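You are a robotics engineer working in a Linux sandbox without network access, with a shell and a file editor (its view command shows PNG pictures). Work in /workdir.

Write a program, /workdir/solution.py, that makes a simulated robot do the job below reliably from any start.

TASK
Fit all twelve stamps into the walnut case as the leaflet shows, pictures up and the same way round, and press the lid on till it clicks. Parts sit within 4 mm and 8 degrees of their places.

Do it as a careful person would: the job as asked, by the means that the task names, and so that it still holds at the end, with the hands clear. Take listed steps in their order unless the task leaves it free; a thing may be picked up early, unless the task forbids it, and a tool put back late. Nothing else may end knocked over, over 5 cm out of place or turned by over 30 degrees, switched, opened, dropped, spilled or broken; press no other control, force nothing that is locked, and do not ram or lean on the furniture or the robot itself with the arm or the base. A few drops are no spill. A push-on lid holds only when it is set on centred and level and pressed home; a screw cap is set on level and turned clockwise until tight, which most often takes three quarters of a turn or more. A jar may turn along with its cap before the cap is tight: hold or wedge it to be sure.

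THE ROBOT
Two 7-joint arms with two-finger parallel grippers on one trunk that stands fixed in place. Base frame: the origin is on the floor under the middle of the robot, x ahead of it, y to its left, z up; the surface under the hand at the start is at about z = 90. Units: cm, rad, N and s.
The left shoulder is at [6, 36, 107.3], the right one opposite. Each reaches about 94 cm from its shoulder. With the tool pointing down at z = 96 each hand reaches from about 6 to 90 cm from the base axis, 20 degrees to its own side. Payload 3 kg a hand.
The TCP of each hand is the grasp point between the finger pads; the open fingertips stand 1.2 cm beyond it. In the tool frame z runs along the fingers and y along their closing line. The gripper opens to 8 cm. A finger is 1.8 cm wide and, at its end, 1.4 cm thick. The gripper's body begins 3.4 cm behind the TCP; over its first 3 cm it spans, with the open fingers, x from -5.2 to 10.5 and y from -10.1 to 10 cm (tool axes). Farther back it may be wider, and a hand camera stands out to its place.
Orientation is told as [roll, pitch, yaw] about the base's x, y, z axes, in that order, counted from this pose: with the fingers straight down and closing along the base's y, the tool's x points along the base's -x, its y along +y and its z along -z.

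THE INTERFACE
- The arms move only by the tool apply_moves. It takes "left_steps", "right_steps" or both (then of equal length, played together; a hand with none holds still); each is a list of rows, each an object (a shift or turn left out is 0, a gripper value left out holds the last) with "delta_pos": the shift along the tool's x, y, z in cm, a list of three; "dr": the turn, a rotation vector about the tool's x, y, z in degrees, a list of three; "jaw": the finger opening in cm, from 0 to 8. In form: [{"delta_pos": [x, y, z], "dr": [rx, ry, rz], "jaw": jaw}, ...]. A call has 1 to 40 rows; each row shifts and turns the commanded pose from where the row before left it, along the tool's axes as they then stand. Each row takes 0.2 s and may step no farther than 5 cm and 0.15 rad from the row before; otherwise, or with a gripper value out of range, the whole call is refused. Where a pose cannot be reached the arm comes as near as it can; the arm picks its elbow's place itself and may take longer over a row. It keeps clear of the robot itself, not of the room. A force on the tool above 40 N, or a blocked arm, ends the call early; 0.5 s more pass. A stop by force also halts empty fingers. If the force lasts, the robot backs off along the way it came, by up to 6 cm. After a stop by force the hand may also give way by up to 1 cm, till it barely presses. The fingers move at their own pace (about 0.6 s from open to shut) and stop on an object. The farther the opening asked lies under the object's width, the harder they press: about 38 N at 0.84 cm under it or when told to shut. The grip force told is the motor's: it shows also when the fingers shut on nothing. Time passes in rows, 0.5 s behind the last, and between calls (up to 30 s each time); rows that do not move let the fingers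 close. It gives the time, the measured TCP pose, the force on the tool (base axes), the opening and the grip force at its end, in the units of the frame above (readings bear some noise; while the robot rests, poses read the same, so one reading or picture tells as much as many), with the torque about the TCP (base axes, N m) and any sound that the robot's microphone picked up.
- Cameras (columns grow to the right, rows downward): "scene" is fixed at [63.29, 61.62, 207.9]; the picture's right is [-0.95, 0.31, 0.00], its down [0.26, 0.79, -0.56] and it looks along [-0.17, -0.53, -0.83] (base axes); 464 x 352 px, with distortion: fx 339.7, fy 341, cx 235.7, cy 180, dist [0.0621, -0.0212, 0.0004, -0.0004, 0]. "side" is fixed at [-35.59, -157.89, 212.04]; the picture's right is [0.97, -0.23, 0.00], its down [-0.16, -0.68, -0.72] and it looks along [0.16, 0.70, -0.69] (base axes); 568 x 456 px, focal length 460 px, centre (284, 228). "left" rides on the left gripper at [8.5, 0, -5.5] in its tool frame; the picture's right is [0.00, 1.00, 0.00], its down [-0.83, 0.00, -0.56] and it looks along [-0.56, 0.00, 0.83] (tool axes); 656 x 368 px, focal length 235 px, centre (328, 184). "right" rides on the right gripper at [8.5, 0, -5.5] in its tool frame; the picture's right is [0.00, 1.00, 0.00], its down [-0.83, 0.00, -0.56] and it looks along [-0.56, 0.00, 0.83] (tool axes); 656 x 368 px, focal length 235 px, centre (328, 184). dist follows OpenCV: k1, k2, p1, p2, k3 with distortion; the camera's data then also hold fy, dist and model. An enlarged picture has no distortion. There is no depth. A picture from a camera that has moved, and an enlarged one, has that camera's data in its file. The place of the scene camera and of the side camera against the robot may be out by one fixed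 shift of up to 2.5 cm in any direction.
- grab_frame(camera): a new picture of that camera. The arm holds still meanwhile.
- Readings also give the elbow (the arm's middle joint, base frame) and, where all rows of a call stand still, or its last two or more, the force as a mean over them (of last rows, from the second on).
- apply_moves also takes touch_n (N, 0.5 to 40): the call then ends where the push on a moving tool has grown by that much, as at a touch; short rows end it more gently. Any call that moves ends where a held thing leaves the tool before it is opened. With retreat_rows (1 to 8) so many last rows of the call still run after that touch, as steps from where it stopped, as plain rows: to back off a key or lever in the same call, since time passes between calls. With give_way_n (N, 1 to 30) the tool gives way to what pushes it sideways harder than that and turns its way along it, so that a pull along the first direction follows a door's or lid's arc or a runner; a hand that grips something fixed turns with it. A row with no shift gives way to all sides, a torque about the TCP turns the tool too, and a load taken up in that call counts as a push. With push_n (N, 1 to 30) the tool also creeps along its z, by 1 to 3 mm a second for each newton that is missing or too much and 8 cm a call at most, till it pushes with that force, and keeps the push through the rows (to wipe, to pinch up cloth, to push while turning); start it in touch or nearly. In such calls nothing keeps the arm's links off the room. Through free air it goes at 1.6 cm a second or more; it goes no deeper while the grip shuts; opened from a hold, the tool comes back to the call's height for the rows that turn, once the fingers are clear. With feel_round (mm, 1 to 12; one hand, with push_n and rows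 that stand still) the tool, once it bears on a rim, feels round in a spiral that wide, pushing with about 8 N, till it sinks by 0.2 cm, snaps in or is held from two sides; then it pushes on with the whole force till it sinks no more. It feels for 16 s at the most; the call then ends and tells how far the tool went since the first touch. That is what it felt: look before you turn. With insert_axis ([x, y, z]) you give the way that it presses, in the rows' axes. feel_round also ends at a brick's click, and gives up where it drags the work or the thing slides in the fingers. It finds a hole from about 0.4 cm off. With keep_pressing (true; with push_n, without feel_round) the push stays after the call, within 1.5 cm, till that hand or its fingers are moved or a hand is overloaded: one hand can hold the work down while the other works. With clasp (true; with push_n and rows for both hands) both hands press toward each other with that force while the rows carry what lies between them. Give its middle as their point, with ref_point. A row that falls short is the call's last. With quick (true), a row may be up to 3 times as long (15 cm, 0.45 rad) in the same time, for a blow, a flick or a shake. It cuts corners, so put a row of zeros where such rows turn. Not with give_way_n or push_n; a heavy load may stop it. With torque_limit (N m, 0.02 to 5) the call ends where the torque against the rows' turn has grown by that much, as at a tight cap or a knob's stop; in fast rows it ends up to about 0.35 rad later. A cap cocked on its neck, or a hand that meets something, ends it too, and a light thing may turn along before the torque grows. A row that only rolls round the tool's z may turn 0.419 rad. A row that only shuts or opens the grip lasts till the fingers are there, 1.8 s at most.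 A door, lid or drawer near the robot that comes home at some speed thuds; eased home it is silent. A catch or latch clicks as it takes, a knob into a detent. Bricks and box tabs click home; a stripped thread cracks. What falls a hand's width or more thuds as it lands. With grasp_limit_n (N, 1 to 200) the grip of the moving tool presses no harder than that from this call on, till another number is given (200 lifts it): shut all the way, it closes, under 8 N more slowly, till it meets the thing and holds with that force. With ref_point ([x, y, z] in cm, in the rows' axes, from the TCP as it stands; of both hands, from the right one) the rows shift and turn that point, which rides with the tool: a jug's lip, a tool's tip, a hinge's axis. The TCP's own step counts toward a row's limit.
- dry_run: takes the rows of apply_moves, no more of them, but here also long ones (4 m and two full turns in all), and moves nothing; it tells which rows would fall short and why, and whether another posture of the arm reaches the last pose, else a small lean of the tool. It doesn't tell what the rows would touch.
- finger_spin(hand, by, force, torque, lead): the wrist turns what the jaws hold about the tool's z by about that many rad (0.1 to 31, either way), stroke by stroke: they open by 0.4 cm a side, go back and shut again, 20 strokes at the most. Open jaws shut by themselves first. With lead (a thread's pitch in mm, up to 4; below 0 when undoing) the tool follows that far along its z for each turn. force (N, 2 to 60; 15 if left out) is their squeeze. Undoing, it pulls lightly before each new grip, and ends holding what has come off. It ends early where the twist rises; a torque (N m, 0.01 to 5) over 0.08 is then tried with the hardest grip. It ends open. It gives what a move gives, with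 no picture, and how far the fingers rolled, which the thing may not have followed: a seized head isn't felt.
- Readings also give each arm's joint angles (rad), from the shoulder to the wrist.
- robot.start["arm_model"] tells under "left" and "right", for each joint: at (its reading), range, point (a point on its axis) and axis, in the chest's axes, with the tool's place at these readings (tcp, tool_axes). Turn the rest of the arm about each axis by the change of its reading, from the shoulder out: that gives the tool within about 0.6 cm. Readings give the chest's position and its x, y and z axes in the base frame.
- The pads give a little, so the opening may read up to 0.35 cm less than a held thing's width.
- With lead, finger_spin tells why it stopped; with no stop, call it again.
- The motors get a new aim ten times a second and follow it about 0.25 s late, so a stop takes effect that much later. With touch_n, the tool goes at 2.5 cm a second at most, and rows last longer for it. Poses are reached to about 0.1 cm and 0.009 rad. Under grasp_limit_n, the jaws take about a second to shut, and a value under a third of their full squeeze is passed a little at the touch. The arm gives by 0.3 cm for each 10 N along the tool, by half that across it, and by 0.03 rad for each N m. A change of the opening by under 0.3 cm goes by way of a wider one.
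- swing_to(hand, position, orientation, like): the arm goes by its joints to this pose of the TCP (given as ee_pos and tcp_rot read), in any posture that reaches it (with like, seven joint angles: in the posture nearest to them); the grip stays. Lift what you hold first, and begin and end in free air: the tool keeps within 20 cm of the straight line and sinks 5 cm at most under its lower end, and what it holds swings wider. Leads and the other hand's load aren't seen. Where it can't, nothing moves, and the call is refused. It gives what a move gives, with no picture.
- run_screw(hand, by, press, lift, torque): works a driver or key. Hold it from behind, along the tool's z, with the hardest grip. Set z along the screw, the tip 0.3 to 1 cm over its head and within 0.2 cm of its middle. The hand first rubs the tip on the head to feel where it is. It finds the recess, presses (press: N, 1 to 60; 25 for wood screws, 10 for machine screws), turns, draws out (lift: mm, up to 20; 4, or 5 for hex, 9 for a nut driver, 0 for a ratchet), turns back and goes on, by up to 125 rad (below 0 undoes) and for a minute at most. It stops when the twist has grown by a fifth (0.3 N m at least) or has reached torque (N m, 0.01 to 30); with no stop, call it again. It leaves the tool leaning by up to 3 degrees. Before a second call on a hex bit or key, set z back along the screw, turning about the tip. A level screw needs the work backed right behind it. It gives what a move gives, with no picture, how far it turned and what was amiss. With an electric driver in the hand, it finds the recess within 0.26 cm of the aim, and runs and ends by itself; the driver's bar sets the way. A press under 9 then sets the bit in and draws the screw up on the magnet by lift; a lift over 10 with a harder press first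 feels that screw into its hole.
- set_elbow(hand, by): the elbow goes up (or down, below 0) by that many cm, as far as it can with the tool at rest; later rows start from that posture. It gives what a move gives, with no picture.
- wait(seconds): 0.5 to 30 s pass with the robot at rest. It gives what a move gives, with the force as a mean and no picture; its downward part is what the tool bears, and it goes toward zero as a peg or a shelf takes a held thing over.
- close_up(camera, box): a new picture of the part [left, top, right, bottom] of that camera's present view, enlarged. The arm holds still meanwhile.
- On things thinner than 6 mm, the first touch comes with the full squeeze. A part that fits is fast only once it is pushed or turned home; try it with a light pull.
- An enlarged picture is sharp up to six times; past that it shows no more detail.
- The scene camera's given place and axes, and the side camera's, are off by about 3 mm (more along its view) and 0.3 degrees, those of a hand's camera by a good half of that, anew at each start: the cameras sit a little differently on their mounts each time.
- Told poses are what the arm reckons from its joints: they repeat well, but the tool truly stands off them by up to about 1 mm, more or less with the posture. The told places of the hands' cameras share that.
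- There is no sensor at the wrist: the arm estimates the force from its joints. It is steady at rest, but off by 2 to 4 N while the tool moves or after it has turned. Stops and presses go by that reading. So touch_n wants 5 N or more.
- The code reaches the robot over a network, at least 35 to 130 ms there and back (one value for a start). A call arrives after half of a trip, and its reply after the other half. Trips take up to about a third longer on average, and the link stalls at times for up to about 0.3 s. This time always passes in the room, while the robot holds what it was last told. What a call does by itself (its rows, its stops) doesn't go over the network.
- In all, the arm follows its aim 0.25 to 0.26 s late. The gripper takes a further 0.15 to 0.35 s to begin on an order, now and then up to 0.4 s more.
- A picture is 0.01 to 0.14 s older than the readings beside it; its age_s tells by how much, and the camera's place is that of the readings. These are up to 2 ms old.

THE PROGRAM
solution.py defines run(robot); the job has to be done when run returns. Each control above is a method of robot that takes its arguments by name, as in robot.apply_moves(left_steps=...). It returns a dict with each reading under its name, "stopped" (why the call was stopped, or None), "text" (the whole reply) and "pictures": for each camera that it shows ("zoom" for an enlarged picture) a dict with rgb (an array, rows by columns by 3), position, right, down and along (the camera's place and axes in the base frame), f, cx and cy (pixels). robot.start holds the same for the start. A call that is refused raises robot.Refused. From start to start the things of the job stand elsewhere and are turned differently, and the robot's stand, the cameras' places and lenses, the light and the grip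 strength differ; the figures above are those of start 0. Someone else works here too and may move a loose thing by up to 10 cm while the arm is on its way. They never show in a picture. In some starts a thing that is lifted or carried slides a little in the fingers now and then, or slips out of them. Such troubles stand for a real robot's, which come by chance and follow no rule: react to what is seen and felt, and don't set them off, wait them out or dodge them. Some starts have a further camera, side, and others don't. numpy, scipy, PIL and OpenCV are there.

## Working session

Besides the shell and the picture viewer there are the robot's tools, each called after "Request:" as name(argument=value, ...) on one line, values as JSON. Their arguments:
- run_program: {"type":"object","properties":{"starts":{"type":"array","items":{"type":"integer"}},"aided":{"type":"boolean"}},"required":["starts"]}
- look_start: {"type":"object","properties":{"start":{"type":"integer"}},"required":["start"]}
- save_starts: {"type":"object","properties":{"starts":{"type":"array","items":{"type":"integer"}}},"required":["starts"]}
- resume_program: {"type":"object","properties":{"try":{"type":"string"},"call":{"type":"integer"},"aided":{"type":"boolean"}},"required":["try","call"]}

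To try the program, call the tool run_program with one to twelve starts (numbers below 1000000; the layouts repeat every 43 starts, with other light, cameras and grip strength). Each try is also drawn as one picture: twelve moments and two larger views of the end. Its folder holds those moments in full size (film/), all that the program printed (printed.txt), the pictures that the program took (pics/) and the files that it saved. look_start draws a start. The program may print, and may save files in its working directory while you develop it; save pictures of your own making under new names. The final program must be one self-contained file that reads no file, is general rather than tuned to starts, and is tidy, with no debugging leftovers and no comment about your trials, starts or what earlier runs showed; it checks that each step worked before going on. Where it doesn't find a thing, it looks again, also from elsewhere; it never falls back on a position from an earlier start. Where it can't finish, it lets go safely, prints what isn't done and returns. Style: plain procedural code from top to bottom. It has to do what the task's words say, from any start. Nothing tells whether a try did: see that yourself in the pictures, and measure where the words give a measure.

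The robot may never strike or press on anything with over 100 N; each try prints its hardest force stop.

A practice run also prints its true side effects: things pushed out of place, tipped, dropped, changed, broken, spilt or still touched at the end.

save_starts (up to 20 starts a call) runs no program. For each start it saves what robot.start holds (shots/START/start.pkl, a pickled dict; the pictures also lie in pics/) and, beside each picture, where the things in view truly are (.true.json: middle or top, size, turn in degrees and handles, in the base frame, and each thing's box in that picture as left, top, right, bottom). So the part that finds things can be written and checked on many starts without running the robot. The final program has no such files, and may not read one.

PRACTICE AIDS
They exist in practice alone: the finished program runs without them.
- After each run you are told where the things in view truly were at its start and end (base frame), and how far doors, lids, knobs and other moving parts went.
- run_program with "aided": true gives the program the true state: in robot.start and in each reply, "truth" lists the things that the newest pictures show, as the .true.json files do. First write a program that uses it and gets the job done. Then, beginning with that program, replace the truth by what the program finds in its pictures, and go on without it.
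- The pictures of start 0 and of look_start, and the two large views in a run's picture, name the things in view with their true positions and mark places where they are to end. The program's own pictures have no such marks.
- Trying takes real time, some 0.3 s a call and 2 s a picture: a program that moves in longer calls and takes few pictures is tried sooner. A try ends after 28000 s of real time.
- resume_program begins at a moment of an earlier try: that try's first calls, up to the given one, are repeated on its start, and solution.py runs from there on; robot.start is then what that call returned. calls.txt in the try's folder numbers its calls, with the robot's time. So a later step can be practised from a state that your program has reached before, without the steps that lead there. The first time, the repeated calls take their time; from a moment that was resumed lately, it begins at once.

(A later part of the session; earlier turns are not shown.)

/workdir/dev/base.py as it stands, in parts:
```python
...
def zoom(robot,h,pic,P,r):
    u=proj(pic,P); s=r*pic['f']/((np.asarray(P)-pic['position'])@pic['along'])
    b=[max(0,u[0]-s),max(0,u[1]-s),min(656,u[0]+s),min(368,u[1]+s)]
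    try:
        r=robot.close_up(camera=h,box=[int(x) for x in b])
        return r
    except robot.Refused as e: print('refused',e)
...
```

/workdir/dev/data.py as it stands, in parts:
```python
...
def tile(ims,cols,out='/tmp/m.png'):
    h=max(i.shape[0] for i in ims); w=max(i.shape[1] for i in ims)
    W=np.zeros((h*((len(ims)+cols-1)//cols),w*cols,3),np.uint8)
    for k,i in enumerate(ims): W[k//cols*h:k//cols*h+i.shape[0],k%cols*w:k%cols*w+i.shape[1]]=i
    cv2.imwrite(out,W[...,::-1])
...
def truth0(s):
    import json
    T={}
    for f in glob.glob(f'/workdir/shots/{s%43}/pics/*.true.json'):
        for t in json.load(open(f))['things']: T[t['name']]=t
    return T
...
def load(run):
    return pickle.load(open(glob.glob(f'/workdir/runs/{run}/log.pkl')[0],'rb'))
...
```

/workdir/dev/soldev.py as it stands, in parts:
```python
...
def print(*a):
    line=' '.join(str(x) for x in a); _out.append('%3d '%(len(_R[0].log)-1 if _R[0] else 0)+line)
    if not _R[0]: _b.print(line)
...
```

Request:
run_program(starts=[6,17,28,4,5,8,10,12,14,15,16,21], aided=true)

```text
start 6: the program ran to its end; ended at 455 s after 273 calls; force stops 0; side effects: none; picture: runs/023_start6/film.png
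truly, at the start (base frame, cm): walnut stamp case middle [75.3, 15.5, 91.0], turned -87.0 degrees; house stamp middle [59.1, 0.8, 91.3], turned 69.0 degrees; bird stamp middle [61.3, 18.5, 91.3], turned -47.0 degrees; leaf stamp middle [93.5, 43.9, 91.3], turned 18.0 degrees; toadstool stamp middle [72.9, 33.2, 91.3], turned 94.0 degrees; cat stamp middle [77.8, 40.6, 91.3], turned -26.0 degrees; tree stamp middle [60.4, -23.1, 91.3], turned -128.0 degrees; heart stamp middle [66.7, 2.4, 91.3], turned 3.0 degrees; star stamp middle [75.7, -4.8, 91.3], turned -113.0 degrees; flower stamp middle [64.1, 26.2, 91.3], turned 148.0 degrees; cup stamp middle [64.0, 44.7, 91.3], turned 90.0 degrees; apple stamp middle [57.0, 25.3, 91.3], turned -84.0 degrees; cloud stamp middle [61.2, 11.4, 91.3], turned -6.0 degrees; stamp case lid middle [75.3, -25.7, 92.2], turned -126.0 degrees
truly, at the end (base frame, cm): walnut stamp case middle [75.5, 15.7, 91.0], turned -87.0 degrees; house stamp middle [78.3, 20.9, 91.9], turned -87.0 degrees; bird stamp middle [78.6, 16.0, 91.9], turned -87.0 degrees; leaf stamp middle [79.8, 10.9, 91.9], turned -87.0 degrees; toadstool stamp middle [76.7, 12.7, 91.9], turned -86.0 degrees; cat stamp middle [76.9, 9.7, 91.9], turned -87.0 degrees; tree stamp middle [73.2, 22.7, 91.9], turned -87.0 degrees; heart stamp middle [75.4, 19.8, 91.9], turned -87.0 degrees; star stamp middle [75.6, 15.8, 91.9], turned -88.0 degrees; flower stamp middle [72.4, 19.7, 91.9], turned -87.0 degrees; cup stamp middle [72.6, 14.7, 91.9], turned -87.0 degrees; apple stamp middle [74.0, 9.5, 91.9], turned -87.0 degrees; cloud stamp middle [71.8, 9.6, 91.9], turned -87.0 degrees; stamp case lid middle [75.5, 15.7, 93.6], turned -87.0 degrees; ink refill middle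 [75.0, -59.0, 96.7], turned -90.0 degrees; trim ring middle [75.0, -53.0, 94.0], turned -90.0 degrees
real 387 cpu 30 packed 12 273 All twelve stamps are in their places and the lid has clicked.

start 17: the program ran to its end; ended at 416 s after 254 calls; force stops 0; side effects: none; picture: runs/023_start17/film.png
truly, at the start (base frame, cm): walnut stamp case middle [76.8, -5.0, 91.0], turned -85.0 degrees; house stamp middle [60.2, -18.9, 91.3], turned -67.0 degrees; bird stamp middle [68.4, -18.7, 91.3], turned -16.0 degrees; leaf stamp middle [77.6, 24.6, 91.3], turned -121.0 degrees; toadstool stamp middle [60.3, 21.4, 91.3], turned 75.0 degrees; cat stamp middle [75.5, 16.8, 91.3], turned 132.0 degrees; tree stamp middle [75.4, -26.9, 91.3], turned 32.0 degrees; heart stamp middle [75.7, -19.5, 91.3], turned 83.0 degrees; star stamp middle [86.3, -29.2, 91.3], turned -89.0 degrees; flower stamp middle [64.1, 4.0, 91.3], turned 145.0 degrees; cup stamp middle [71.6, 9.0, 91.3], turned 13.0 degrees; apple stamp middle [71.7, 27.0, 91.3], turned 102.0 degrees; cloud stamp middle [61.0, -4.2, 91.3], turned -179.0 degrees; stamp case lid middle [86.7, -41.6, 92.2], turned -162.0 degrees; leaflet middle [98.6, -2.4, 103.3], turned -81.0 degrees
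truly, at the end (base frame, cm): walnut stamp case middle [77.0, -4.8, 91.0], turned -86.0 degrees; house stamp middle [79.6, 0.5, 91.9], turned -86.0 degrees; bird stamp middle [80.0, -4.4, 91.9], turned -85.0 degrees; leaf stamp middle [81.4, -9.6, 91.9], turned -86.0 degrees; toadstool stamp middle [78.3, -7.9, 91.9], turned -86.0 degrees; cat stamp middle [78.6, -10.8, 91.9], turned -86.0 degrees; tree stamp middle [74.5, 2.1, 91.9], turned -86.0 degrees; heart stamp middle [76.8, -0.8, 91.9], turned -86.0 degrees; star stamp middle [77.1, -4.8, 91.9], turned -85.0 degrees; flower stamp middle [73.9, -0.9, 91.9], turned -86.0 degrees; cup stamp middle [74.2, -5.8, 91.9], turned -85.0 degrees; apple stamp middle [75.6, -11.0, 91.9], turned -86.0 degrees; cloud stamp middle [73.5, -11.1, 91.9], turned -85.0 degrees; stamp case lid middle [77.0, -4.8, 93.6], turned -86.0 degrees; pen barrel middle [75.0, -67.0, 95.5], turned -90.0 degrees; ink refill middle [75.0, -79.0, 96.7], turned -90.0 degrees
truly, parts that move: left stock cupboard door turns from 0 (shut) to 108 (open) degrees: 0 at the start, 0 to 0 on the way, 0 at the end
real 328 cpu 26 packed 12 254 All twelve stamps are in their places and the lid has clicked.

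start 28: the program ran to its end; ended at 428 s after 264 calls; force stops 0; side effects: none; picture: runs/023_start28/film.png
truly, at the start (base frame, cm): walnut stamp case middle [71.8, -19.9, 91.0], turned -90.0 degrees; house stamp middle [66.0, -35.3, 91.3], turned 91.0 degrees; bird stamp middle [79.1, -43.1, 91.3], turned -72.0 degrees; leaf stamp middle [83.3, 4.9, 91.3], turned -52.0 degrees; toadstool stamp middle [55.2, 1.7, 91.3], turned 162.0 degrees; cat stamp middle [70.3, 11.8, 91.3], turned -3.0 degrees; tree stamp middle [56.1, -17.9, 91.3], turned 67.0 degrees; heart stamp middle [54.2, -12.2, 91.3], turned -49.0 degrees; star stamp middle [69.4, -67.2, 91.3], turned -154.0 degrees; flower stamp middle [60.8, -9.2, 91.3], turned -10.0 degrees; cup stamp middle [71.6, -2.0, 91.3], turned -98.0 degrees; apple stamp middle [78.4, -7.2, 91.3], turned 173.0 degrees; cloud stamp middle [61.9, -2.1, 91.3], turned 111.0 degrees; stamp case lid middle [63.3, -51.5, 92.2], turned 96.0 degrees
truly, at the end (base frame, cm): walnut stamp case middle [71.8, -19.8, 91.0], turned -90.0 degrees; house stamp middle [74.9, -14.8, 91.9], turned -90.0 degrees; bird stamp middle [74.9, -19.7, 91.9], turned -90.0 degrees; leaf stamp middle [75.9, -24.9, 91.9], turned -90.0 degrees; toadstool stamp middle [72.9, -22.9, 91.9], turned -90.0 degrees; cat stamp middle [72.9, -25.9, 91.9], turned -91.0 degrees; tree stamp middle [70.0, -12.7, 91.9], turned -90.0 degrees; heart stamp middle [72.0, -15.7, 91.9], turned -91.0 degrees; star stamp middle [72.0, -19.7, 91.9], turned -90.0 degrees; flower stamp middle [69.0, -15.6, 91.9], turned -90.0 degrees; cup stamp middle [68.9, -20.5, 91.9], turned -90.0 degrees; apple stamp middle [69.9, -25.8, 91.9], turned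 -90.0 degrees; cloud stamp middle [67.9, -25.6, 91.9], turned -91.0 degrees; stamp case lid middle [71.8, -19.8, 93.6], turned 90.0 degrees; pen barrel middle [70.0, -82.0, 95.5], turned -90.0 degrees; pen parts block middle [70.0, -88.0, 92.2], turned -90.0 degrees
truly, parts that move: left stock cupboard door turns from 0 (shut) to 108 (open) degrees: 0 at the start, 0 to 0 on the way, 0 at the end
real 368 cpu 35 packed 12 264 All twelve stamps are in their places and the lid has clicked.

start 4: the program ran to its end; ended at 390 s after 245 calls; force stops 0; side effects: none; picture: runs/023_start4/film.png
truly, at the start (base frame, cm): walnut stamp case middle [77.0, -5.8, 91.0], turned -81.0 degrees; house stamp middle [66.0, -29.7, 91.3], turned 122.0 degrees; bird stamp middle [64.1, -13.9, 91.3], turned -90.0 degrees; leaf stamp middle [92.4, 23.6, 91.3], turned -129.0 degrees; toadstool stamp middle [60.4, 9.0, 91.3], turned 45.0 degrees; cat stamp middle [70.6, 9.8, 91.3], turned -130.0 degrees; tree stamp middle [75.0, -28.1, 91.3], turned -139.0 degrees; heart stamp middle [61.4, -5.1, 91.3], turned 1.0 degrees; star stamp middle [84.0, -32.9, 91.3], turned 22.0 degrees; flower stamp middle [62.2, -20.4, 91.3], turned 121.0 degrees; cup stamp middle [61.4, 16.5, 91.3], turned 137.0 degrees; apple stamp middle [64.4, -0.1, 91.3], turned 103.0 degrees; cloud stamp middle [68.8, 23.2, 91.3], turned -44.0 degrees; stamp case lid middle [67.2, -47.8, 92.2], turned 114.0 degrees
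truly, at the end (base frame, cm): walnut stamp case middle [77.2, -5.8, 91.0], turned -81.0 degrees; house stamp middle [79.5, -0.4, 91.9], turned -81.0 degrees; bird stamp middle [80.2, -5.3, 91.9], turned -81.0 degrees; leaf stamp middle [82.0, -10.2, 91.9], turned -81.0 degrees; toadstool stamp middle [78.8, -8.8, 91.9], turned -81.0 degrees; cat stamp middle [79.3, -11.7, 91.9], turned -81.0 degrees; tree stamp middle [74.2, 0.9, 91.9], turned -81.0 degrees; heart stamp middle [76.7, -1.7, 91.9], turned -81.0 degrees; star stamp middle [77.3, -5.9, 91.9], turned -82.0 degrees; flower stamp middle [73.7, -2.2, 91.9], turned -81.0 degrees; cup stamp middle [74.5, -7.0, 91.9], turned -81.0 degrees; apple stamp middle [76.3, -12.0, 91.9], turned -82.0 degrees; cloud stamp middle [74.2, -12.3, 91.9], turned -81.0 degrees; stamp case lid middle [77.2, -5.8, 93.6], turned 99.0 degrees; pen barrel middle [75.0, -67.0, 95.5], turned -90.0 degrees; ink refill middle [75.0, -79.0, 96.7], turned -90.0 degrees
truly, parts that move: left stock cupboard door turns from 0 (shut) to 108 (open) degrees: 0 at the start, 0 to 0 on the way, 0 at the end
real 322 cpu 26 packed 12 245 All twelve stamps are in their places and the lid has clicked.

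start 5: the program ran to its end; ended at 392 s after 242 calls; force stops 0; side effects: none; picture: runs/023_start5/film.png
truly, at the start (base frame, cm): walnut stamp case middle [75.6, 1.4, 91.0], turned -88.0 degrees; house stamp middle [64.8, 6.4, 91.3], turned -82.0 degrees; bird stamp middle [83.6, -31.3, 91.3], turned -176.0 degrees; leaf stamp middle [62.6, 31.1, 91.3], turned 150.0 degrees; toadstool stamp middle [57.6, 18.3, 91.3], turned -126.0 degrees; cat stamp middle [65.2, 24.2, 91.3], turned 71.0 degrees; tree stamp middle [86.3, -1.7, 91.3], turned -180.0 degrees; heart stamp middle [63.9, -14.2, 91.3], turned 5.0 degrees; star stamp middle [66.8, -18.7, 91.3], turned -160.0 degrees; flower stamp middle [75.1, -11.5, 91.3], turned 176.0 degrees; cup stamp middle [62.0, -4.5, 91.3], turned -106.0 degrees; apple stamp middle [76.5, 18.3, 91.3], turned 91.0 degrees; cloud stamp middle [65.0, 16.1, 91.3], turned -134.0 degrees; stamp case lid middle [72.7, -45.4, 92.2], turned 108.0 degrees
truly, at the end (base frame, cm): walnut stamp case middle [75.9, 1.5, 91.0], turned -87.0 degrees; house stamp middle [78.7, 6.7, 91.9], turned -87.0 degrees; bird stamp middle [78.9, 1.7, 91.9], turned -88.0 degrees; leaf stamp middle [80.2, -3.3, 91.9], turned -87.0 degrees; toadstool stamp middle [77.1, -1.6, 91.9], turned -88.0 degrees; cat stamp middle [77.3, -4.5, 91.9], turned -87.0 degrees; tree stamp middle [73.6, 8.4, 91.9], turned -87.0 degrees; heart stamp middle [75.8, 5.6, 91.9], turned -88.0 degrees; star stamp middle [76.0, 1.5, 91.9], turned -88.0 degrees; flower stamp middle [72.7, 5.5, 91.9], turned -88.0 degrees; cup stamp middle [73.1, 0.5, 91.9], turned -87.0 degrees; apple stamp middle [74.4, -4.6, 91.9], turned -87.0 degrees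; cloud stamp middle [72.3, -4.6, 91.9], turned -88.0 degrees; stamp case lid middle [75.9, 1.5, 93.6], turned 93.0 degrees; trim ring middle [75.0, -68.0, 94.0], turned -90.0 degrees; pen barrel middle [75.0, -62.0, 95.5], turned -90.0 degrees
truly, parts that move: left stock cupboard door turns from 0 (shut) to 108 (open) degrees: 0 at the start, 0 to 0 on the way, 0 at the end
real 326 cpu 28 packed 12 242 All twelve stamps are in their places and the lid has clicked.

start 8: the program ran to its end; ended at 386 s after 246 calls; force stops 0; side effects: none; picture: runs/023_start8/film.png
truly, at the start (base frame, cm): walnut stamp case middle [75.9, -2.4, 91.0], turned -91.0 degrees; house stamp middle [60.2, -25.4, 91.3], turned 128.0 degrees; bird stamp middle [65.3, -8.7, 91.3], turned -58.0 degrees; leaf stamp middle [61.7, 22.9, 91.3], turned -77.0 degrees; toadstool stamp middle [77.4, -15.3, 91.3], turned 73.0 degrees; cat stamp middle [66.0, 14.4, 91.3], turned -88.0 degrees; tree stamp middle [65.5, -34.1, 91.3], turned 66.0 degrees; heart stamp middle [62.8, -16.9, 91.3], turned -68.0 degrees; star stamp middle [72.2, -20.7, 91.3], turned 163.0 degrees; flower stamp middle [79.7, -24.0, 91.3], turned 77.0 degrees; cup stamp middle [73.7, 16.0, 91.3], turned -73.0 degrees; apple stamp middle [61.6, 6.5, 91.3], turned -100.0 degrees; cloud stamp middle [83.4, 12.0, 91.3], turned 3.0 degrees; stamp case lid middle [71.4, -50.4, 92.2], turned 49.0 degrees
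truly, at the end (base frame, cm): walnut stamp case middle [76.1, -2.2, 91.0], turned -91.0 degrees; house stamp middle [79.3, 2.8, 91.9], turned -91.0 degrees; bird stamp middle [79.2, -2.1, 91.9], turned -91.0 degrees; leaf stamp middle [80.1, -7.3, 91.9], turned -91.0 degrees; toadstool stamp middle [77.2, -5.3, 91.9], turned -90.0 degrees; cat stamp middle [77.1, -8.3, 91.9], turned -91.0 degrees; tree stamp middle [74.3, 4.9, 91.9], turned -91.0 degrees; heart stamp middle [76.3, 1.9, 91.9], turned -91.0 degrees; star stamp middle [76.2, -2.1, 91.9], turned -91.0 degrees; flower stamp middle [73.3, 2.0, 91.9], turned -91.0 degrees; cup stamp middle [73.2, -3.0, 91.9], turned -92.0 degrees; apple stamp middle [74.2, -8.1, 91.9], turned -91.0 degrees; cloud stamp middle [72.1, -8.1, 91.9], turned -91.0 degrees; stamp case lid middle [76.1, -2.2, 93.6], turned 89.0 degrees; pen barrel middle [75.0, -67.0, 95.5], turned -90.0 degrees; ink refill middle [75.0, -79.0, 96.7], turned -90.0 degrees
truly, parts that move: right stock cupboard door turns from 0 (shut) to 108 (open) degrees: 0 at the start, 0 to 0 on the way, 0 at the end; left stock cupboard door turns from 0 (shut) to 108 (open) degrees: 0 at the start, 0 to 0 on the way, 0 at the end
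real 334 cpu 27 packed 12 246 All twelve stamps are in their places and the lid has clicked.

start 10: the program ran to its end; ended at 382 s after 236 calls; force stops 0; side effects: none; picture: runs/023_start10/film.png
truly, at the start (base frame, cm): walnut stamp case middle [75.6, 10.1, 91.0], turned -85.0 degrees; house stamp middle [63.5, 7.2, 91.3], turned 93.0 degrees; bird stamp middle [75.7, -3.3, 91.3], turned 83.0 degrees; leaf stamp middle [67.4, 38.8, 91.3], turned -74.0 degrees; toadstool stamp middle [59.1, 0.0, 91.3], turned -96.0 degrees; cat stamp middle [80.8, 38.5, 91.3], turned 21.0 degrees; tree stamp middle [62.7, -15.9, 91.3], turned 28.0 degrees; heart stamp middle [64.7, 16.0, 91.3], turned 174.0 degrees; star stamp middle [70.0, -10.4, 91.3], turned -50.0 degrees; flower stamp middle [60.8, -7.8, 91.3], turned -127.0 degrees; cup stamp middle [72.6, 25.9, 91.3], turned 73.0 degrees; apple stamp middle [60.6, 36.0, 91.3], turned -154.0 degrees; cloud stamp middle [61.7, 22.7, 91.3], turned 33.0 degrees; stamp case lid middle [74.4, -32.3, 92.2], turned -97.0 degrees; pen barrel middle [75.0, -52.0, 95.5], turned -90.0 degrees
truly, at the end (base frame, cm): walnut stamp case middle [75.7, 10.1, 91.0], turned -85.0 degrees; house stamp middle [78.3, 15.4, 91.9], turned -84.0 degrees; bird stamp middle [78.8, 10.5, 91.9], turned -84.0 degrees; leaf stamp middle [80.3, 5.4, 91.9], turned -84.0 degrees; toadstool stamp middle [77.1, 7.1, 91.9], turned -84.0 degrees; cat stamp middle [77.4, 4.2, 91.9], turned -84.0 degrees; tree stamp middle [73.0, 17.0, 91.9], turned -85.0 degrees; heart stamp middle [75.4, 14.2, 91.9], turned -84.0 degrees; star stamp middle [75.9, 10.0, 91.9], turned -84.0 degrees; flower stamp middle [72.5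, 14.0, 91.9], turned -84.0 degrees; cup stamp middle [73.0, 9.1, 91.9], turned -84.0 degrees; apple stamp middle [74.5, 3.9, 91.9], turned -85.0 degrees; cloud stamp middle [72.5, 3.7, 91.9], turned -83.0 degrees; stamp case lid middle [75.7, 10.1, 93.6], turned -85.0 degrees; ink refill middle [75.0, -64.0, 96.7], turned -90.0 degrees; trim ring middle [75.0, -58.0, 94.0], turned -90.0 degrees
real 316 cpu 32 packed 12 236 All twelve stamps are in their places and the lid has clicked.

start 12: the program ran to its end; ended at 424 s after 249 calls; force stops 0; side effects: none; picture: runs/023_start12/film.png
truly, at the start (base frame, cm): walnut stamp case middle [75.5, 5.0, 91.0], turned 80.0 degrees; house stamp middle [61.8, -19.2, 91.3], turned 48.0 degrees; bird stamp middle [71.3, -22.1, 91.3], turned 91.0 degrees; leaf stamp middle [62.5, 6.5, 91.3], turned 33.0 degrees; toadstool stamp middle [62.0, -1.2, 91.3], turned -2.0 degrees; cat stamp middle [72.4, 23.5, 91.3], turned 43.0 degrees; tree stamp middle [75.5, -15.4, 91.3], turned 34.0 degrees; heart stamp middle [57.5, -6.4, 91.3], turned 22.0 degrees; star stamp middle [90.7, -20.4, 91.3], turned 177.0 degrees; flower stamp middle [82.9, -9.9, 91.3], turned 7.0 degrees; cup stamp middle [76.6, 36.2, 91.3], turned -85.0 degrees; apple stamp middle [67.1, 32.8, 91.3], turned 169.0 degrees; cloud stamp middle [60.7, 13.6, 91.3], turned 114.0 degrees; stamp case lid middle [72.6, -38.2, 92.2], turned -55.0 degrees; leaflet middle [100.9, 8.7, 103.3], turned -96.0 degrees
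truly, at the end (base frame, cm): walnut stamp case middle [75.7, 4.9, 91.0], turned 80.0 degrees; house stamp middle [79.6, 9.4, 91.9], turned -100.0 degrees; bird stamp middle [78.7, 4.5, 91.9], turned -100.0 degrees; leaf stamp middle [78.8, -0.8, 91.9], turned -100.0 degrees; toadstool stamp middle [76.3, 1.7, 91.9], turned -100.0 degrees; cat stamp middle [75.7, -1.2, 91.9], turned -100.0 degrees; tree stamp middle [75.0, 12.3, 91.9], turned -100.0 degrees; heart stamp middle [76.5, 9.0, 91.9], turned -100.0 degrees; star stamp middle [75.8, 4.9, 91.9], turned -100.0 degrees; flower stamp middle [73.6, 9.5, 91.9], turned -100.0 degrees; cup stamp middle [72.7, 4.7, 91.9], turned -100.0 degrees; apple stamp middle [72.8, -0.7, 91.9], turned -101.0 degrees; cloud stamp middle [70.8, -0.2, 91.9], turned -100.0 degrees; stamp case lid middle [75.7, 4.9, 93.6], turned 80.0 degrees; ink refill middle [75.0, -69.0, 96.7], turned -90.0 degrees; trim ring middle [75.0, -63.0, 94.0], turned -90.0 degrees
real 359 cpu 27 packed 12 249 All twelve stamps are in their places and the lid has clicked.

start 14: the program ran to its end; ended at 403 s after 246 calls; force stops 0; side effects: none; picture: runs/023_start14/film.png
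truly, at the start (base frame, cm): walnut stamp case middle [76.7, 11.3, 91.0], turned -93.0 degrees; house stamp middle [70.6, -16.2, 91.3], turned -60.0 degrees; bird stamp middle [92.2, -16.1, 91.3], turned 91.0 degrees; leaf stamp middle [69.6, 41.0, 91.3], turned 79.0 degrees; toadstool stamp middle [62.3, 0.5, 91.3], turned 153.0 degrees; cat stamp middle [65.9, 24.5, 91.3], turned -68.0 degrees; tree stamp middle [63.9, 6.0, 91.3], turned -101.0 degrees; heart stamp middle [68.3, -27.0, 91.3], turned 73.0 degrees; star stamp middle [66.6, 12.1, 91.3], turned 130.0 degrees; flower stamp middle [76.6, -3.3, 91.3], turned -38.0 degrees; cup stamp middle [74.2, 31.0, 91.3], turned 66.0 degrees; apple stamp middle [59.6, 15.8, 91.3], turned 121.0 degrees; cloud stamp middle [82.4, 24.8, 91.3], turned -10.0 degrees; stamp case lid middle [84.2, -30.2, 92.2], turned 110.0 degrees
truly, at the end (base frame, cm): walnut stamp case middle [76.7, 11.4, 91.0], turned -93.0 degrees; house stamp middle [80.1, 16.3, 91.9], turned -93.0 degrees; bird stamp middle [79.8, 11.3, 91.9], turned -93.0 degrees; leaf stamp middle [80.6, 6.1, 91.9], turned -93.0 degrees; toadstool stamp middle [77.7, 8.3, 91.9], turned -93.0 degrees; cat stamp middle [77.6, 5.2, 91.9], turned -93.0 degrees; tree stamp middle [75.2, 18.5, 91.9], turned -93.0 degrees; heart stamp middle [77.1, 15.4, 91.9], turned -93.0 degrees; star stamp middle [76.9, 11.5, 91.9], turned -93.0 degrees; flower stamp middle [74.1, 15.6, 91.9], turned -94.0 degrees; cup stamp middle [73.8, 10.6, 91.9], turned -93.0 degrees; apple stamp middle [74.6, 5.4, 91.9], turned -93.0 degrees; cloud stamp middle [72.5, 5.6, 91.9], turned -93.0 degrees; stamp case lid middle [76.7, 11.4, 93.6], turned 87.0 degrees; ink refill middle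 [75.0, -64.0, 96.7], turned -90.0 degrees; trim ring middle [75.0, -58.0, 94.0], turned -90.0 degrees
real 331 cpu 28 packed 12 246 All twelve stamps are in their places and the lid has clicked.

start 15: the program ran to its end; ended at 438 s after 272 calls; force stops 0; side effects: none; picture: runs/023_start15/film.png
truly, at the start (base frame, cm): walnut stamp case middle [77.4, 6.3, 91.0], turned -107.0 degrees; house stamp middle [92.4, -24.1, 91.3], turned 108.0 degrees; bird stamp middle [66.5, -14.1, 91.3], turned 5.0 degrees; leaf stamp middle [60.5, 9.5, 91.3], turned 80.0 degrees; toadstool stamp middle [59.6, 20.2, 91.3], turned -46.0 degrees; cat stamp middle [68.9, 20.3, 91.3], turned -103.0 degrees; tree stamp middle [62.9, -4.2, 91.3], turned -134.0 degrees; heart stamp middle [60.8, -19.8, 91.3], turned 114.0 degrees; star stamp middle [74.7, -41.7, 91.3], turned -93.0 degrees; flower stamp middle [77.1, -8.8, 91.3], turned -178.0 degrees; cup stamp middle [65.2, 32.9, 91.3], turned -51.0 degrees; apple stamp middle [58.3, 29.3, 91.3], turned -101.0 degrees; cloud stamp middle [65.8, 3.3, 91.3], turned 67.0 degrees; stamp case lid middle [69.5, -30.5, 92.2], turned 0.0 degrees
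truly, at the end (base frame, cm): walnut stamp case middle [77.6, 6.4, 91.0], turned -107.0 degrees; house stamp middle [82.0, 10.3, 91.9], turned -107.0 degrees; bird stamp middle [80.6, 5.6, 91.9], turned -107.0 degrees; leaf stamp middle [80.0, 0.3, 91.9], turned -107.0 degrees; toadstool stamp middle [77.8, 3.0, 91.9], turned -107.0 degrees; cat stamp middle [76.9, 0.2, 91.9], turned -107.0 degrees; tree stamp middle [77.8, 13.7, 91.9], turned -107.0 degrees; heart stamp middle [78.9, 10.3, 91.9], turned -107.0 degrees; star stamp middle [77.7, 6.3, 91.9], turned -108.0 degrees; flower stamp middle [76.0, 11.2, 91.9], turned -107.0 degrees; cup stamp middle [74.6, 6.5, 91.9], turned -107.0 degrees; apple stamp middle [74.1, 1.1, 91.9], turned -106.0 degrees; cloud stamp middle [72.2, 1.9, 91.9], turned -107.0 degrees; stamp case lid middle [77.6, 6.4, 93.6], turned 73.0 degrees; ink refill middle [75.0, -69.0, 96.7], turned -90.0 degrees; trim ring middle [75.0, -63.0, 94.0], turned -90.0 degrees
real 370 cpu 31 packed 12 272 All twelve stamps are in their places and the lid has clicked.

start 16: the program ran to its end; ended at 459 s after 281 calls; force stops 0; side effects: none; picture: runs/023_start16/film.png
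truly, at the start (base frame, cm): walnut stamp case middle [75.4, 5.0, 91.0], turned -89.0 degrees; house stamp middle [58.6, -12.7, 91.3], turned 77.0 degrees; bird stamp middle [72.7, -14.3, 91.3], turned -139.0 degrees; leaf stamp middle [69.1, 21.7, 91.3], turned -101.0 degrees; toadstool stamp middle [62.3, 5.5, 91.3], turned -110.0 degrees; cat stamp middle [81.6, 21.5, 91.3], turned -177.0 degrees; tree stamp middle [83.0, -34.9, 91.3], turned -31.0 degrees; heart stamp middle [81.8, -10.3, 91.3], turned 125.0 degrees; star stamp middle [90.9, -19.7, 91.3], turned -114.0 degrees; flower stamp middle [68.8, -21.1, 91.3], turned 82.0 degrees; cup stamp middle [61.2, 27.3, 91.3], turned 125.0 degrees; apple stamp middle [64.3, 11.0, 91.3], turned -101.0 degrees; cloud stamp middle [60.2, -0.1, 91.3], turned -32.0 degrees; stamp case lid middle [67.4, -35.6, 92.2], turned -14.0 degrees; pen barrel middle [75.0, -62.0, 95.5], turned -90.0 degrees
truly, at the end (base frame, cm): walnut stamp case middle [75.5, 5.1, 91.0], turned -89.0 degrees; house stamp middle [78.5, 10.2, 91.9], turned -89.0 degrees; bird stamp middle [78.6, 5.2, 91.9], turned -89.0 degrees; leaf stamp middle [79.7, 0.1, 91.9], turned -89.0 degrees; toadstool stamp middle [76.8, 2.0, 91.9], turned -89.0 degrees; cat stamp middle [76.8, -1.0, 91.9], turned -88.0 degrees; tree stamp middle [73.5, 12.1, 91.9], turned -89.0 degrees; heart stamp middle [75.6, 9.2, 91.9], turned -89.0 degrees; star stamp middle [75.7, 5.1, 91.9], turned -89.0 degrees; flower stamp middle [72.5, 9.2, 91.9], turned -89.0 degrees; cup stamp middle [72.7, 4.2, 91.9], turned -88.0 degrees; apple stamp middle [73.9, -1.0, 91.9], turned -89.0 degrees; cloud stamp middle [71.7, -1.0, 91.9], turned -88.0 degrees; stamp case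 lid middle [75.5, 5.1, 93.6], turned 91.0 degrees; ink refill middle [75.0, -74.0, 96.7], turned -90.0 degrees; trim ring middle [75.0, -68.0, 94.0], turned -90.0 degrees
truly, parts that move: left stock cupboard door turns from 0 (shut) to 108 (open) degrees: 0 at the start, 0 to 0 on the way, 0 at the end
real 369 cpu 29 packed 12 281 All twelve stamps are in their places and the lid has clicked.

start 21: the program ran to its end; ended at 449 s after 279 calls; force stops 0; side effects: none; picture: runs/023_start21/film.png
truly, at the start (base frame, cm): walnut stamp case middle [75.9, -2.1, 91.0], turned -80.0 degrees; house stamp middle [65.2, -20.3, 91.3], turned 100.0 degrees; bird stamp middle [62.4, 6.8, 91.3], turned -82.0 degrees; leaf stamp middle [61.1, -3.3, 91.3], turned -37.0 degrees; toadstool stamp middle [73.9, -17.0, 91.3], turned -120.0 degrees; cat stamp middle [77.8, 14.3, 91.3], turned -89.0 degrees; tree stamp middle [62.5, -12.1, 91.3], turned 179.0 degrees; heart stamp middle [87.9, -32.4, 91.3], turned 165.0 degrees; star stamp middle [64.2, -29.1, 91.3], turned 116.0 degrees; flower stamp middle [77.5, -22.8, 91.3], turned -164.0 degrees; cup stamp middle [91.6, 23.4, 91.3], turned 50.0 degrees; apple stamp middle [63.1, 18.4, 91.3], turned 52.0 degrees; cloud stamp middle [66.9, 13.2, 91.3], turned -164.0 degrees; stamp case lid middle [74.9, -53.5, 92.2], turned -14.0 degrees; pen barrel middle [75.0, -67.0, 95.5], turned -90.0 degrees
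truly, at the end (base frame, cm): walnut stamp case middle [75.9, -1.8, 91.0], turned -79.0 degrees; house stamp middle [78.0, 3.8, 91.9], turned -79.0 degrees; bird stamp middle [78.9, -1.1, 91.9], turned -80.0 degrees; leaf stamp middle [80.9, -6.0, 91.9], turned -79.0 degrees; toadstool stamp middle [77.6, -4.6, 91.9], turned -79.0 degrees; cat stamp middle [78.2, -7.5, 91.9], turned -79.0 degrees; tree stamp middle [72.7, 4.8, 91.9], turned -79.0 degrees; heart stamp middle [75.3, 2.3, 91.9], turned -79.0 degrees; star stamp middle [76.0, -1.7, 91.9], turned -80.0 degrees; flower stamp middle [72.3, 1.8, 91.9], turned -79.0 degrees; cup stamp middle [73.3, -3.1, 91.9], turned -80.0 degrees; apple stamp middle [75.3, -8.0, 91.9], turned -79.0 degrees; cloud stamp middle [73.2, -8.2, 91.9], turned -79.0 degrees; stamp case lid middle [75.9, -1.8, 93.6], turned -79.0 degrees; pen barrel middle [75.0, -67.0, 95.5], turned -90.0 degrees; ink refill middle [75.0, -79.0, 96.7], turned -90.0 degrees
truly, parts that move: left stock cupboard door turns from 0 (shut) to 108 (open) degrees: 0 at the start, 0 to 0 on the way, 0 at the end
real 385 cpu 38 packed 12 279 All twelve stamps are in their places and the lid has clicked.
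```

```bash
cd /workdir/dev; mkdir -p keep/src023; cp src/* keep/src023/; cat > /tmp/a.py <<'E'
from data import *
print([(s,round(truth0(s)['walnut stamp case']['yaw'])) for s in range(31)])
E
./p /tmp/a.py; for s in 6 17 28 4 5 8 10 12 14 15 16 21; do echo == $s; ./d 023_start$s | grep -E "FALLEN|ASIDE|STOP.*left the|SOUND.*thud|Not done|NOT SEAT|MISS|UNWOUND|REFUSED" | cut -c1-150; done
```

```text
[(0, -91), (1, -77), (2, -92), (3, -99), (4, -81), (5, -88), (6, -87), (7, -91), (8, -91), (9, -79), (10, -85), (11, -176), (12, 80), (13, -9), (14, -93), (15, -107), (16, -89), (17, -85), (18, 95), (19, 67), (20, -90), (21, -80), (22, 97), (23, -97), (24, -88), (25, -90), (26, -72), (27, -74), (28, -90), (29, -90), (30, 6)]
== 6
 44 STOP stopped in row 12 (left hand): the held thing left the tool; the commanded pose is now the measured one
 44 MISS [12.34 13.68 4.21 -48.5 -.2 133.4] ['stopped in row 12 (left hand): the held thing left the tool; the commanded pose is now the measured one'
 52 MISS [.16 -.22 -.03 -.2 0 .5] []
 67 ASIDE 0
 74 UNWOUND [-.64, .22, .82, 1.75, -.25, 1.17, -2.31]
252 UNWOUND [-.47, .23, .66, 1.70, -.25, 1.24, -1.74]
258 MISS [-.26 0 .12 -.1 .1 -.3] []
268 MISS [.42 .06 -.52 -.1 -.1 .4] ["stopped in row 14 (right hand): the force on the tool changed by as much as was asked; the commanded pose now lie
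== 17
120 MISS [.17 .04 -.21 .1 -.2 -.2] ["stopped in row 9 (left hand): the force on the tool changed by as much as was asked; the commanded pose now lies 
129 MISS [-.22 -.05 -.11 .1 0 -.3] []
249 MISS [.22 .02 -.65 -.1 .2 -.1] ["stopped in row 13 (right hand): the force on the tool changed by as much as was asked; the commanded pose now lie
== 28
 48 MISS [.1 -.23 -1.03 -.2 .4 -.2] ["stopped in row 9 (right hand): the force on the tool changed by as much as was asked; the commanded pose now lie
 58 MISS [.15 -.19 -.06 .1 -.1 .3] []
 59 ASIDE 0
 60 MISS [.04 -.04 -.22 -.1 .3 -.2] []
 61 MISS [-.08 -.22 .21 .3 -.3 -.2] []
 70 MISS [.19 .08 .27 -.2 -.3 .4] []
 71 MISS [.19 -.2 -.05 -.2 0 .2] []
 75 STOP stopped in row 11 (right hand): the held thing left the tool; the commanded pose is now the measured one
 75 MISS [-14.96 6.77 -5.93 9.7 -.5 -26.6] ['stopped in row 11 (right hand): the held thing left the tool; the commanded pose is now the measured one'
 83 MISS [.02 -.23 .04 .1 0 -.4] []
205 MISS [.23 .16 0 -.3 -.1 .1] []
219 MISS [-.04 -.05 .22 -.2 0 .1] []
259 MISS [.09 -.07 -.78 -.2 .4 .1] ["stopped in row 13 (right hand): the force on the tool changed by as much as was asked; the commanded pose now lie
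264 MISS [.23 -.06 .1 -.2 -.2 -.2] []
== 4
 44 ASIDE 0
149 MISS [-.02 -.04 -.23 .1 -.3 -.1] []
240 MISS [.23 -.04 -.63 .1 -.1 -.2] ["stopped in row 14 (right hand): the force on the tool changed by as much as was asked; the commanded pose now li
== 5
114 UNWOUND [2.14, -1.30, -1.23, 1.66, -1.27, 1.77, -2.99]
119 MISS [-.98 -1.57 -.95 -.9 .1 2.2] ['left hand out of reach, approached as far as the arm can: row 12 (row 12: joint 1 at its end (1 is at the shou
121 UNWOUND [-1.09, .69, 1.52, 1.73, -.75, 1.33, -2.58]
187 MISS [-.08 -.12 -.2 .2 -.4 -.3] []
237 MISS [.26 .1 -.66 -.1 .1 .6] ["stopped in row 13 (right hand): the force on the tool changed by as much as was asked; the commanded pose now lies 
242 MISS [.24 -.34 -.17 0 .2 -.4] []
== 8
 44 MISS [.29 .19 -1.37 .1 .2 .4] ["stopped in row 8 (right hand): the force on the tool changed by as much as was asked; the commanded pose now lies 
 60 MISS [-.19 .12 .04 -.2 0 -.2] []
102 MISS [-.12 .2 -.1 .3 .4 -.1] []
138 MISS [-.12 .16 -.22 -.3 .1 .3] []
168 MISS [-.13 -.29 -.08 -.1 0 -.1] []
198 MISS [.11 -.05 .25 .1 -.2 0] []
239 MISS [.17 .03 -.18 .1 0 .4] []
241 MISS [.14 0 -.7 .2 .2 -.2] ["stopped in row 13 (right hand): the force on the tool changed by as much as was asked; the commanded pose now lies on
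== 10
204 MISS [-.13 .14 -.12 .4 .1 .2] []
231 MISS [.38 -.05 -.68 .2 -.2 .1] ["stopped in row 13 (right hand): the force on the tool changed by as much as was asked; the commanded pose now lie
== 12
198 MISS [.25 -.08 .16 -.1 -.1 -.2] []
203 MISS [.03 .13 -.2 .1 -.3 -.1] []
229 MISS [.13 .04 -.18 -.2 .1 .1] []
244 MISS [.41 .05 -.74 -.1 .1 .2] ["stopped in row 12 (right hand): the force on the tool changed by as much as was asked; the commanded pose now lies
== 14
 75 ASIDE 0
150 UNWOUND [.58, .30, -.58, 1.57, .19, 1.40, .27]
200 MISS [.07 .23 -.02 0 0 0] []
224 MISS [-.27 -.18 .02 -.1 0 -.3] []
241 MISS [.6 -.04 -.6 .3 -.1 0] ["stopped in row 14 (right hand): the force on the tool changed by as much as was asked; the commanded pose now lies o
== 15
 51 ASIDE 0
 84 MISS [.2 -.09 -.06 .2 -.2 .2] []
104 MISS [-.08 -.17 .31 -.3 -.1 -.2] []
121 MISS [.09 .06 -.25 -.4 -.2 .1] []
199 UNWOUND [-1.10, .68, 1.53, 1.74, -.75, 1.32, -2.52]
206 MISS [.27 .03 .07 .2 .1 .2] []
216 MISS [-.24 .28 -.23 .2 .2 .3] []
218 UNWOUND [-.48, .23, .67, 1.71, -.25, 1.23, -1.73]
267 MISS [.39 .01 -.7 .2 .4 .1] ["stopped in row 14 (right hand): the force on the tool changed by as much as was asked; the commanded pose now lies o
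== 16
223 STOP stopped in row 8 (left hand): the held thing left the tool; the commanded pose is now the measured one
223 MISS [-16.65 8.09 -6.47 -38. .2 104.1] ['stopped in row 8 (left hand): the held thing left the tool; the commanded pose is now the measured one']
259 MISS [-.15 -.21 .05 -.1 -.2 -.1] []
274 MISS [.11 -.01 -.2 -.2 .5 .2] []
276 MISS [.23 -.04 -.72 .1 .1 -.3] ["stopped in row 13 (right hand): the force on the tool changed by as much as was asked; the commanded pose now lie
== 21
 37 STOP stopped in row 8 (right hand): the held thing left the tool; the commanded pose is now the measured one
 37 MISS [-11.46 17.5 -4.64 -51.9 -.1 142.8] ['stopped in row 8 (right hand): the held thing left the tool; the commanded pose is now the measured one
 51 MISS [.1 .22 0 -.2 0 .3] []
194 ASIDE 0
200 MISS [-.09 .19 .11 0 .1 .2] []
243 FALLEN lid False .98 [84.12 -56.8 92.3] 0 err [-.08 -.1 -.05] true tilt 0
244 MISS [.06 -.09 .22 0 -.2 -.1] []
248 MISS [.05 -.04 -.29 .4 0 .1] []
264 MISS [-.09 .04 .19 -.4 0 -.3] []
274 MISS [.22 -.05 -.73 .3 0 .2] ["stopped in row 14 (right hand): the force on the tool changed by as much as was asked; the commanded pose now lies 
```

View /workdir/runs/023_start12/film.png

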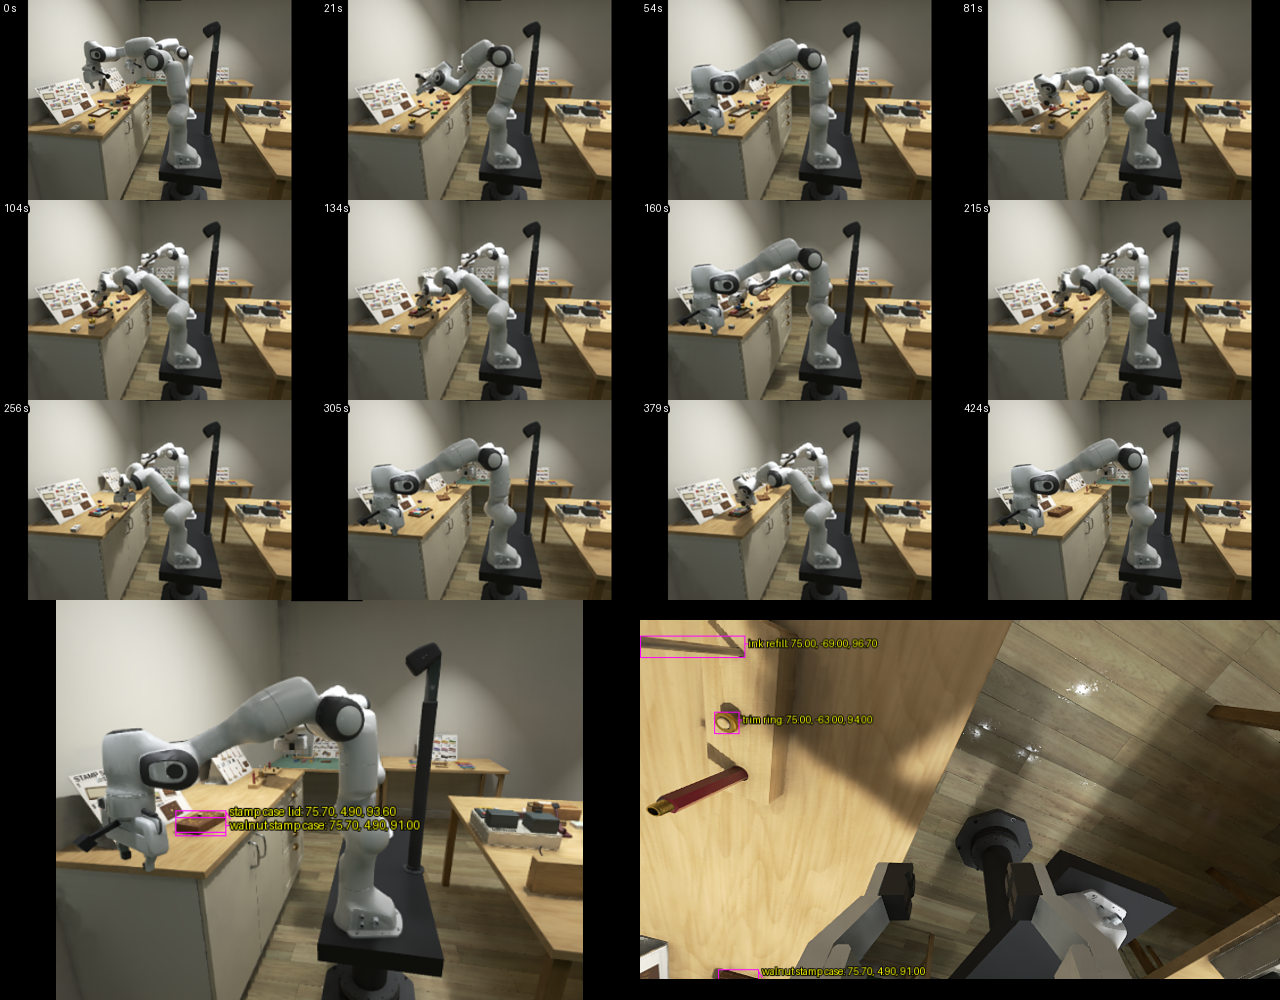

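```bash
cd /workdir; ls runs | grep -E "^01[4-6]"; ls runs/014_*/pics | head -40; ls pics | head -30; cat shots/12/pics/000_scene.true.json | python3 -c "
import json,sys
d=json.load(sys.stdin); print(d.keys())
for t in d['things']:
    if 'case' in t['name'] or 'house' in t['name']: print(t)
for k in d:
    if k!='things': print(k,d[k])"
```

```text
014_start22
015_start22
016_start13
016_start3
016_start6
016_start9
000_left.json
000_left.png
000_right.json
000_right.png
000_scene.json
000_scene.png
000_side.json
000_side.png
004_left.json
004_left.png
005_zoom.json
005_zoom.png
007_zoom.json
007_zoom.png
012_zoom.json
012_zoom.png
014_zoom.json
014_zoom.png
019_zoom.json
019_zoom.png
020_zoom.json
020_zoom.png
021_zoom.json
021_zoom.png
022_zoom.json
022_zoom.png
dict_keys(['time_s', 'things'])
{'name': 'walnut stamp case', 'centre': [75.5, 5.0, 91.0], 'size': [17.6, 11.6, 2.0], 'yaw': 80.0, 'tilt': 0, 'foot_top_z': [90.0, 92.0], 'box': [105, 188, 149, 208]}
{'name': 'house stamp', 'centre': [61.8, -19.2, 91.3], 'size': [5.9, 3.9, 2.6], 'yaw': 48.0, 'tilt': 0, 'foot_top_z': [90.0, 92.6], 'box': [167, 178, 179, 186]}
{'name': 'stamp case lid', 'centre': [72.6, -38.2, 92.2], 'size': [17.6, 11.6, 4.4], 'yaw': -55.0, 'tilt': 0, 'foot_top_z': [90.0, 94.3], 'box': [155, 166, 180, 178]}
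time_s 0.0
```

```bash
cd /workdir/dev; cat > /tmp/a.py <<'E'
from data import *
fs=sorted(glob.glob('/workdir/runs/014_start22/pics/*zoom.png'))
ims=[cv2.resize(cv2.imread(f)[...,::-1],(656,400)) for f in fs]
print([cv2.imread(f).shape for f in fs])
tile(ims,2)
E
./p /tmp/a.py
```

```text
[(368, 656, 3), (368, 656, 3), (368, 656, 3), (368, 656, 3), (368, 656, 3), (368, 656, 3), (368, 656, 3), (368, 656, 3)]
```

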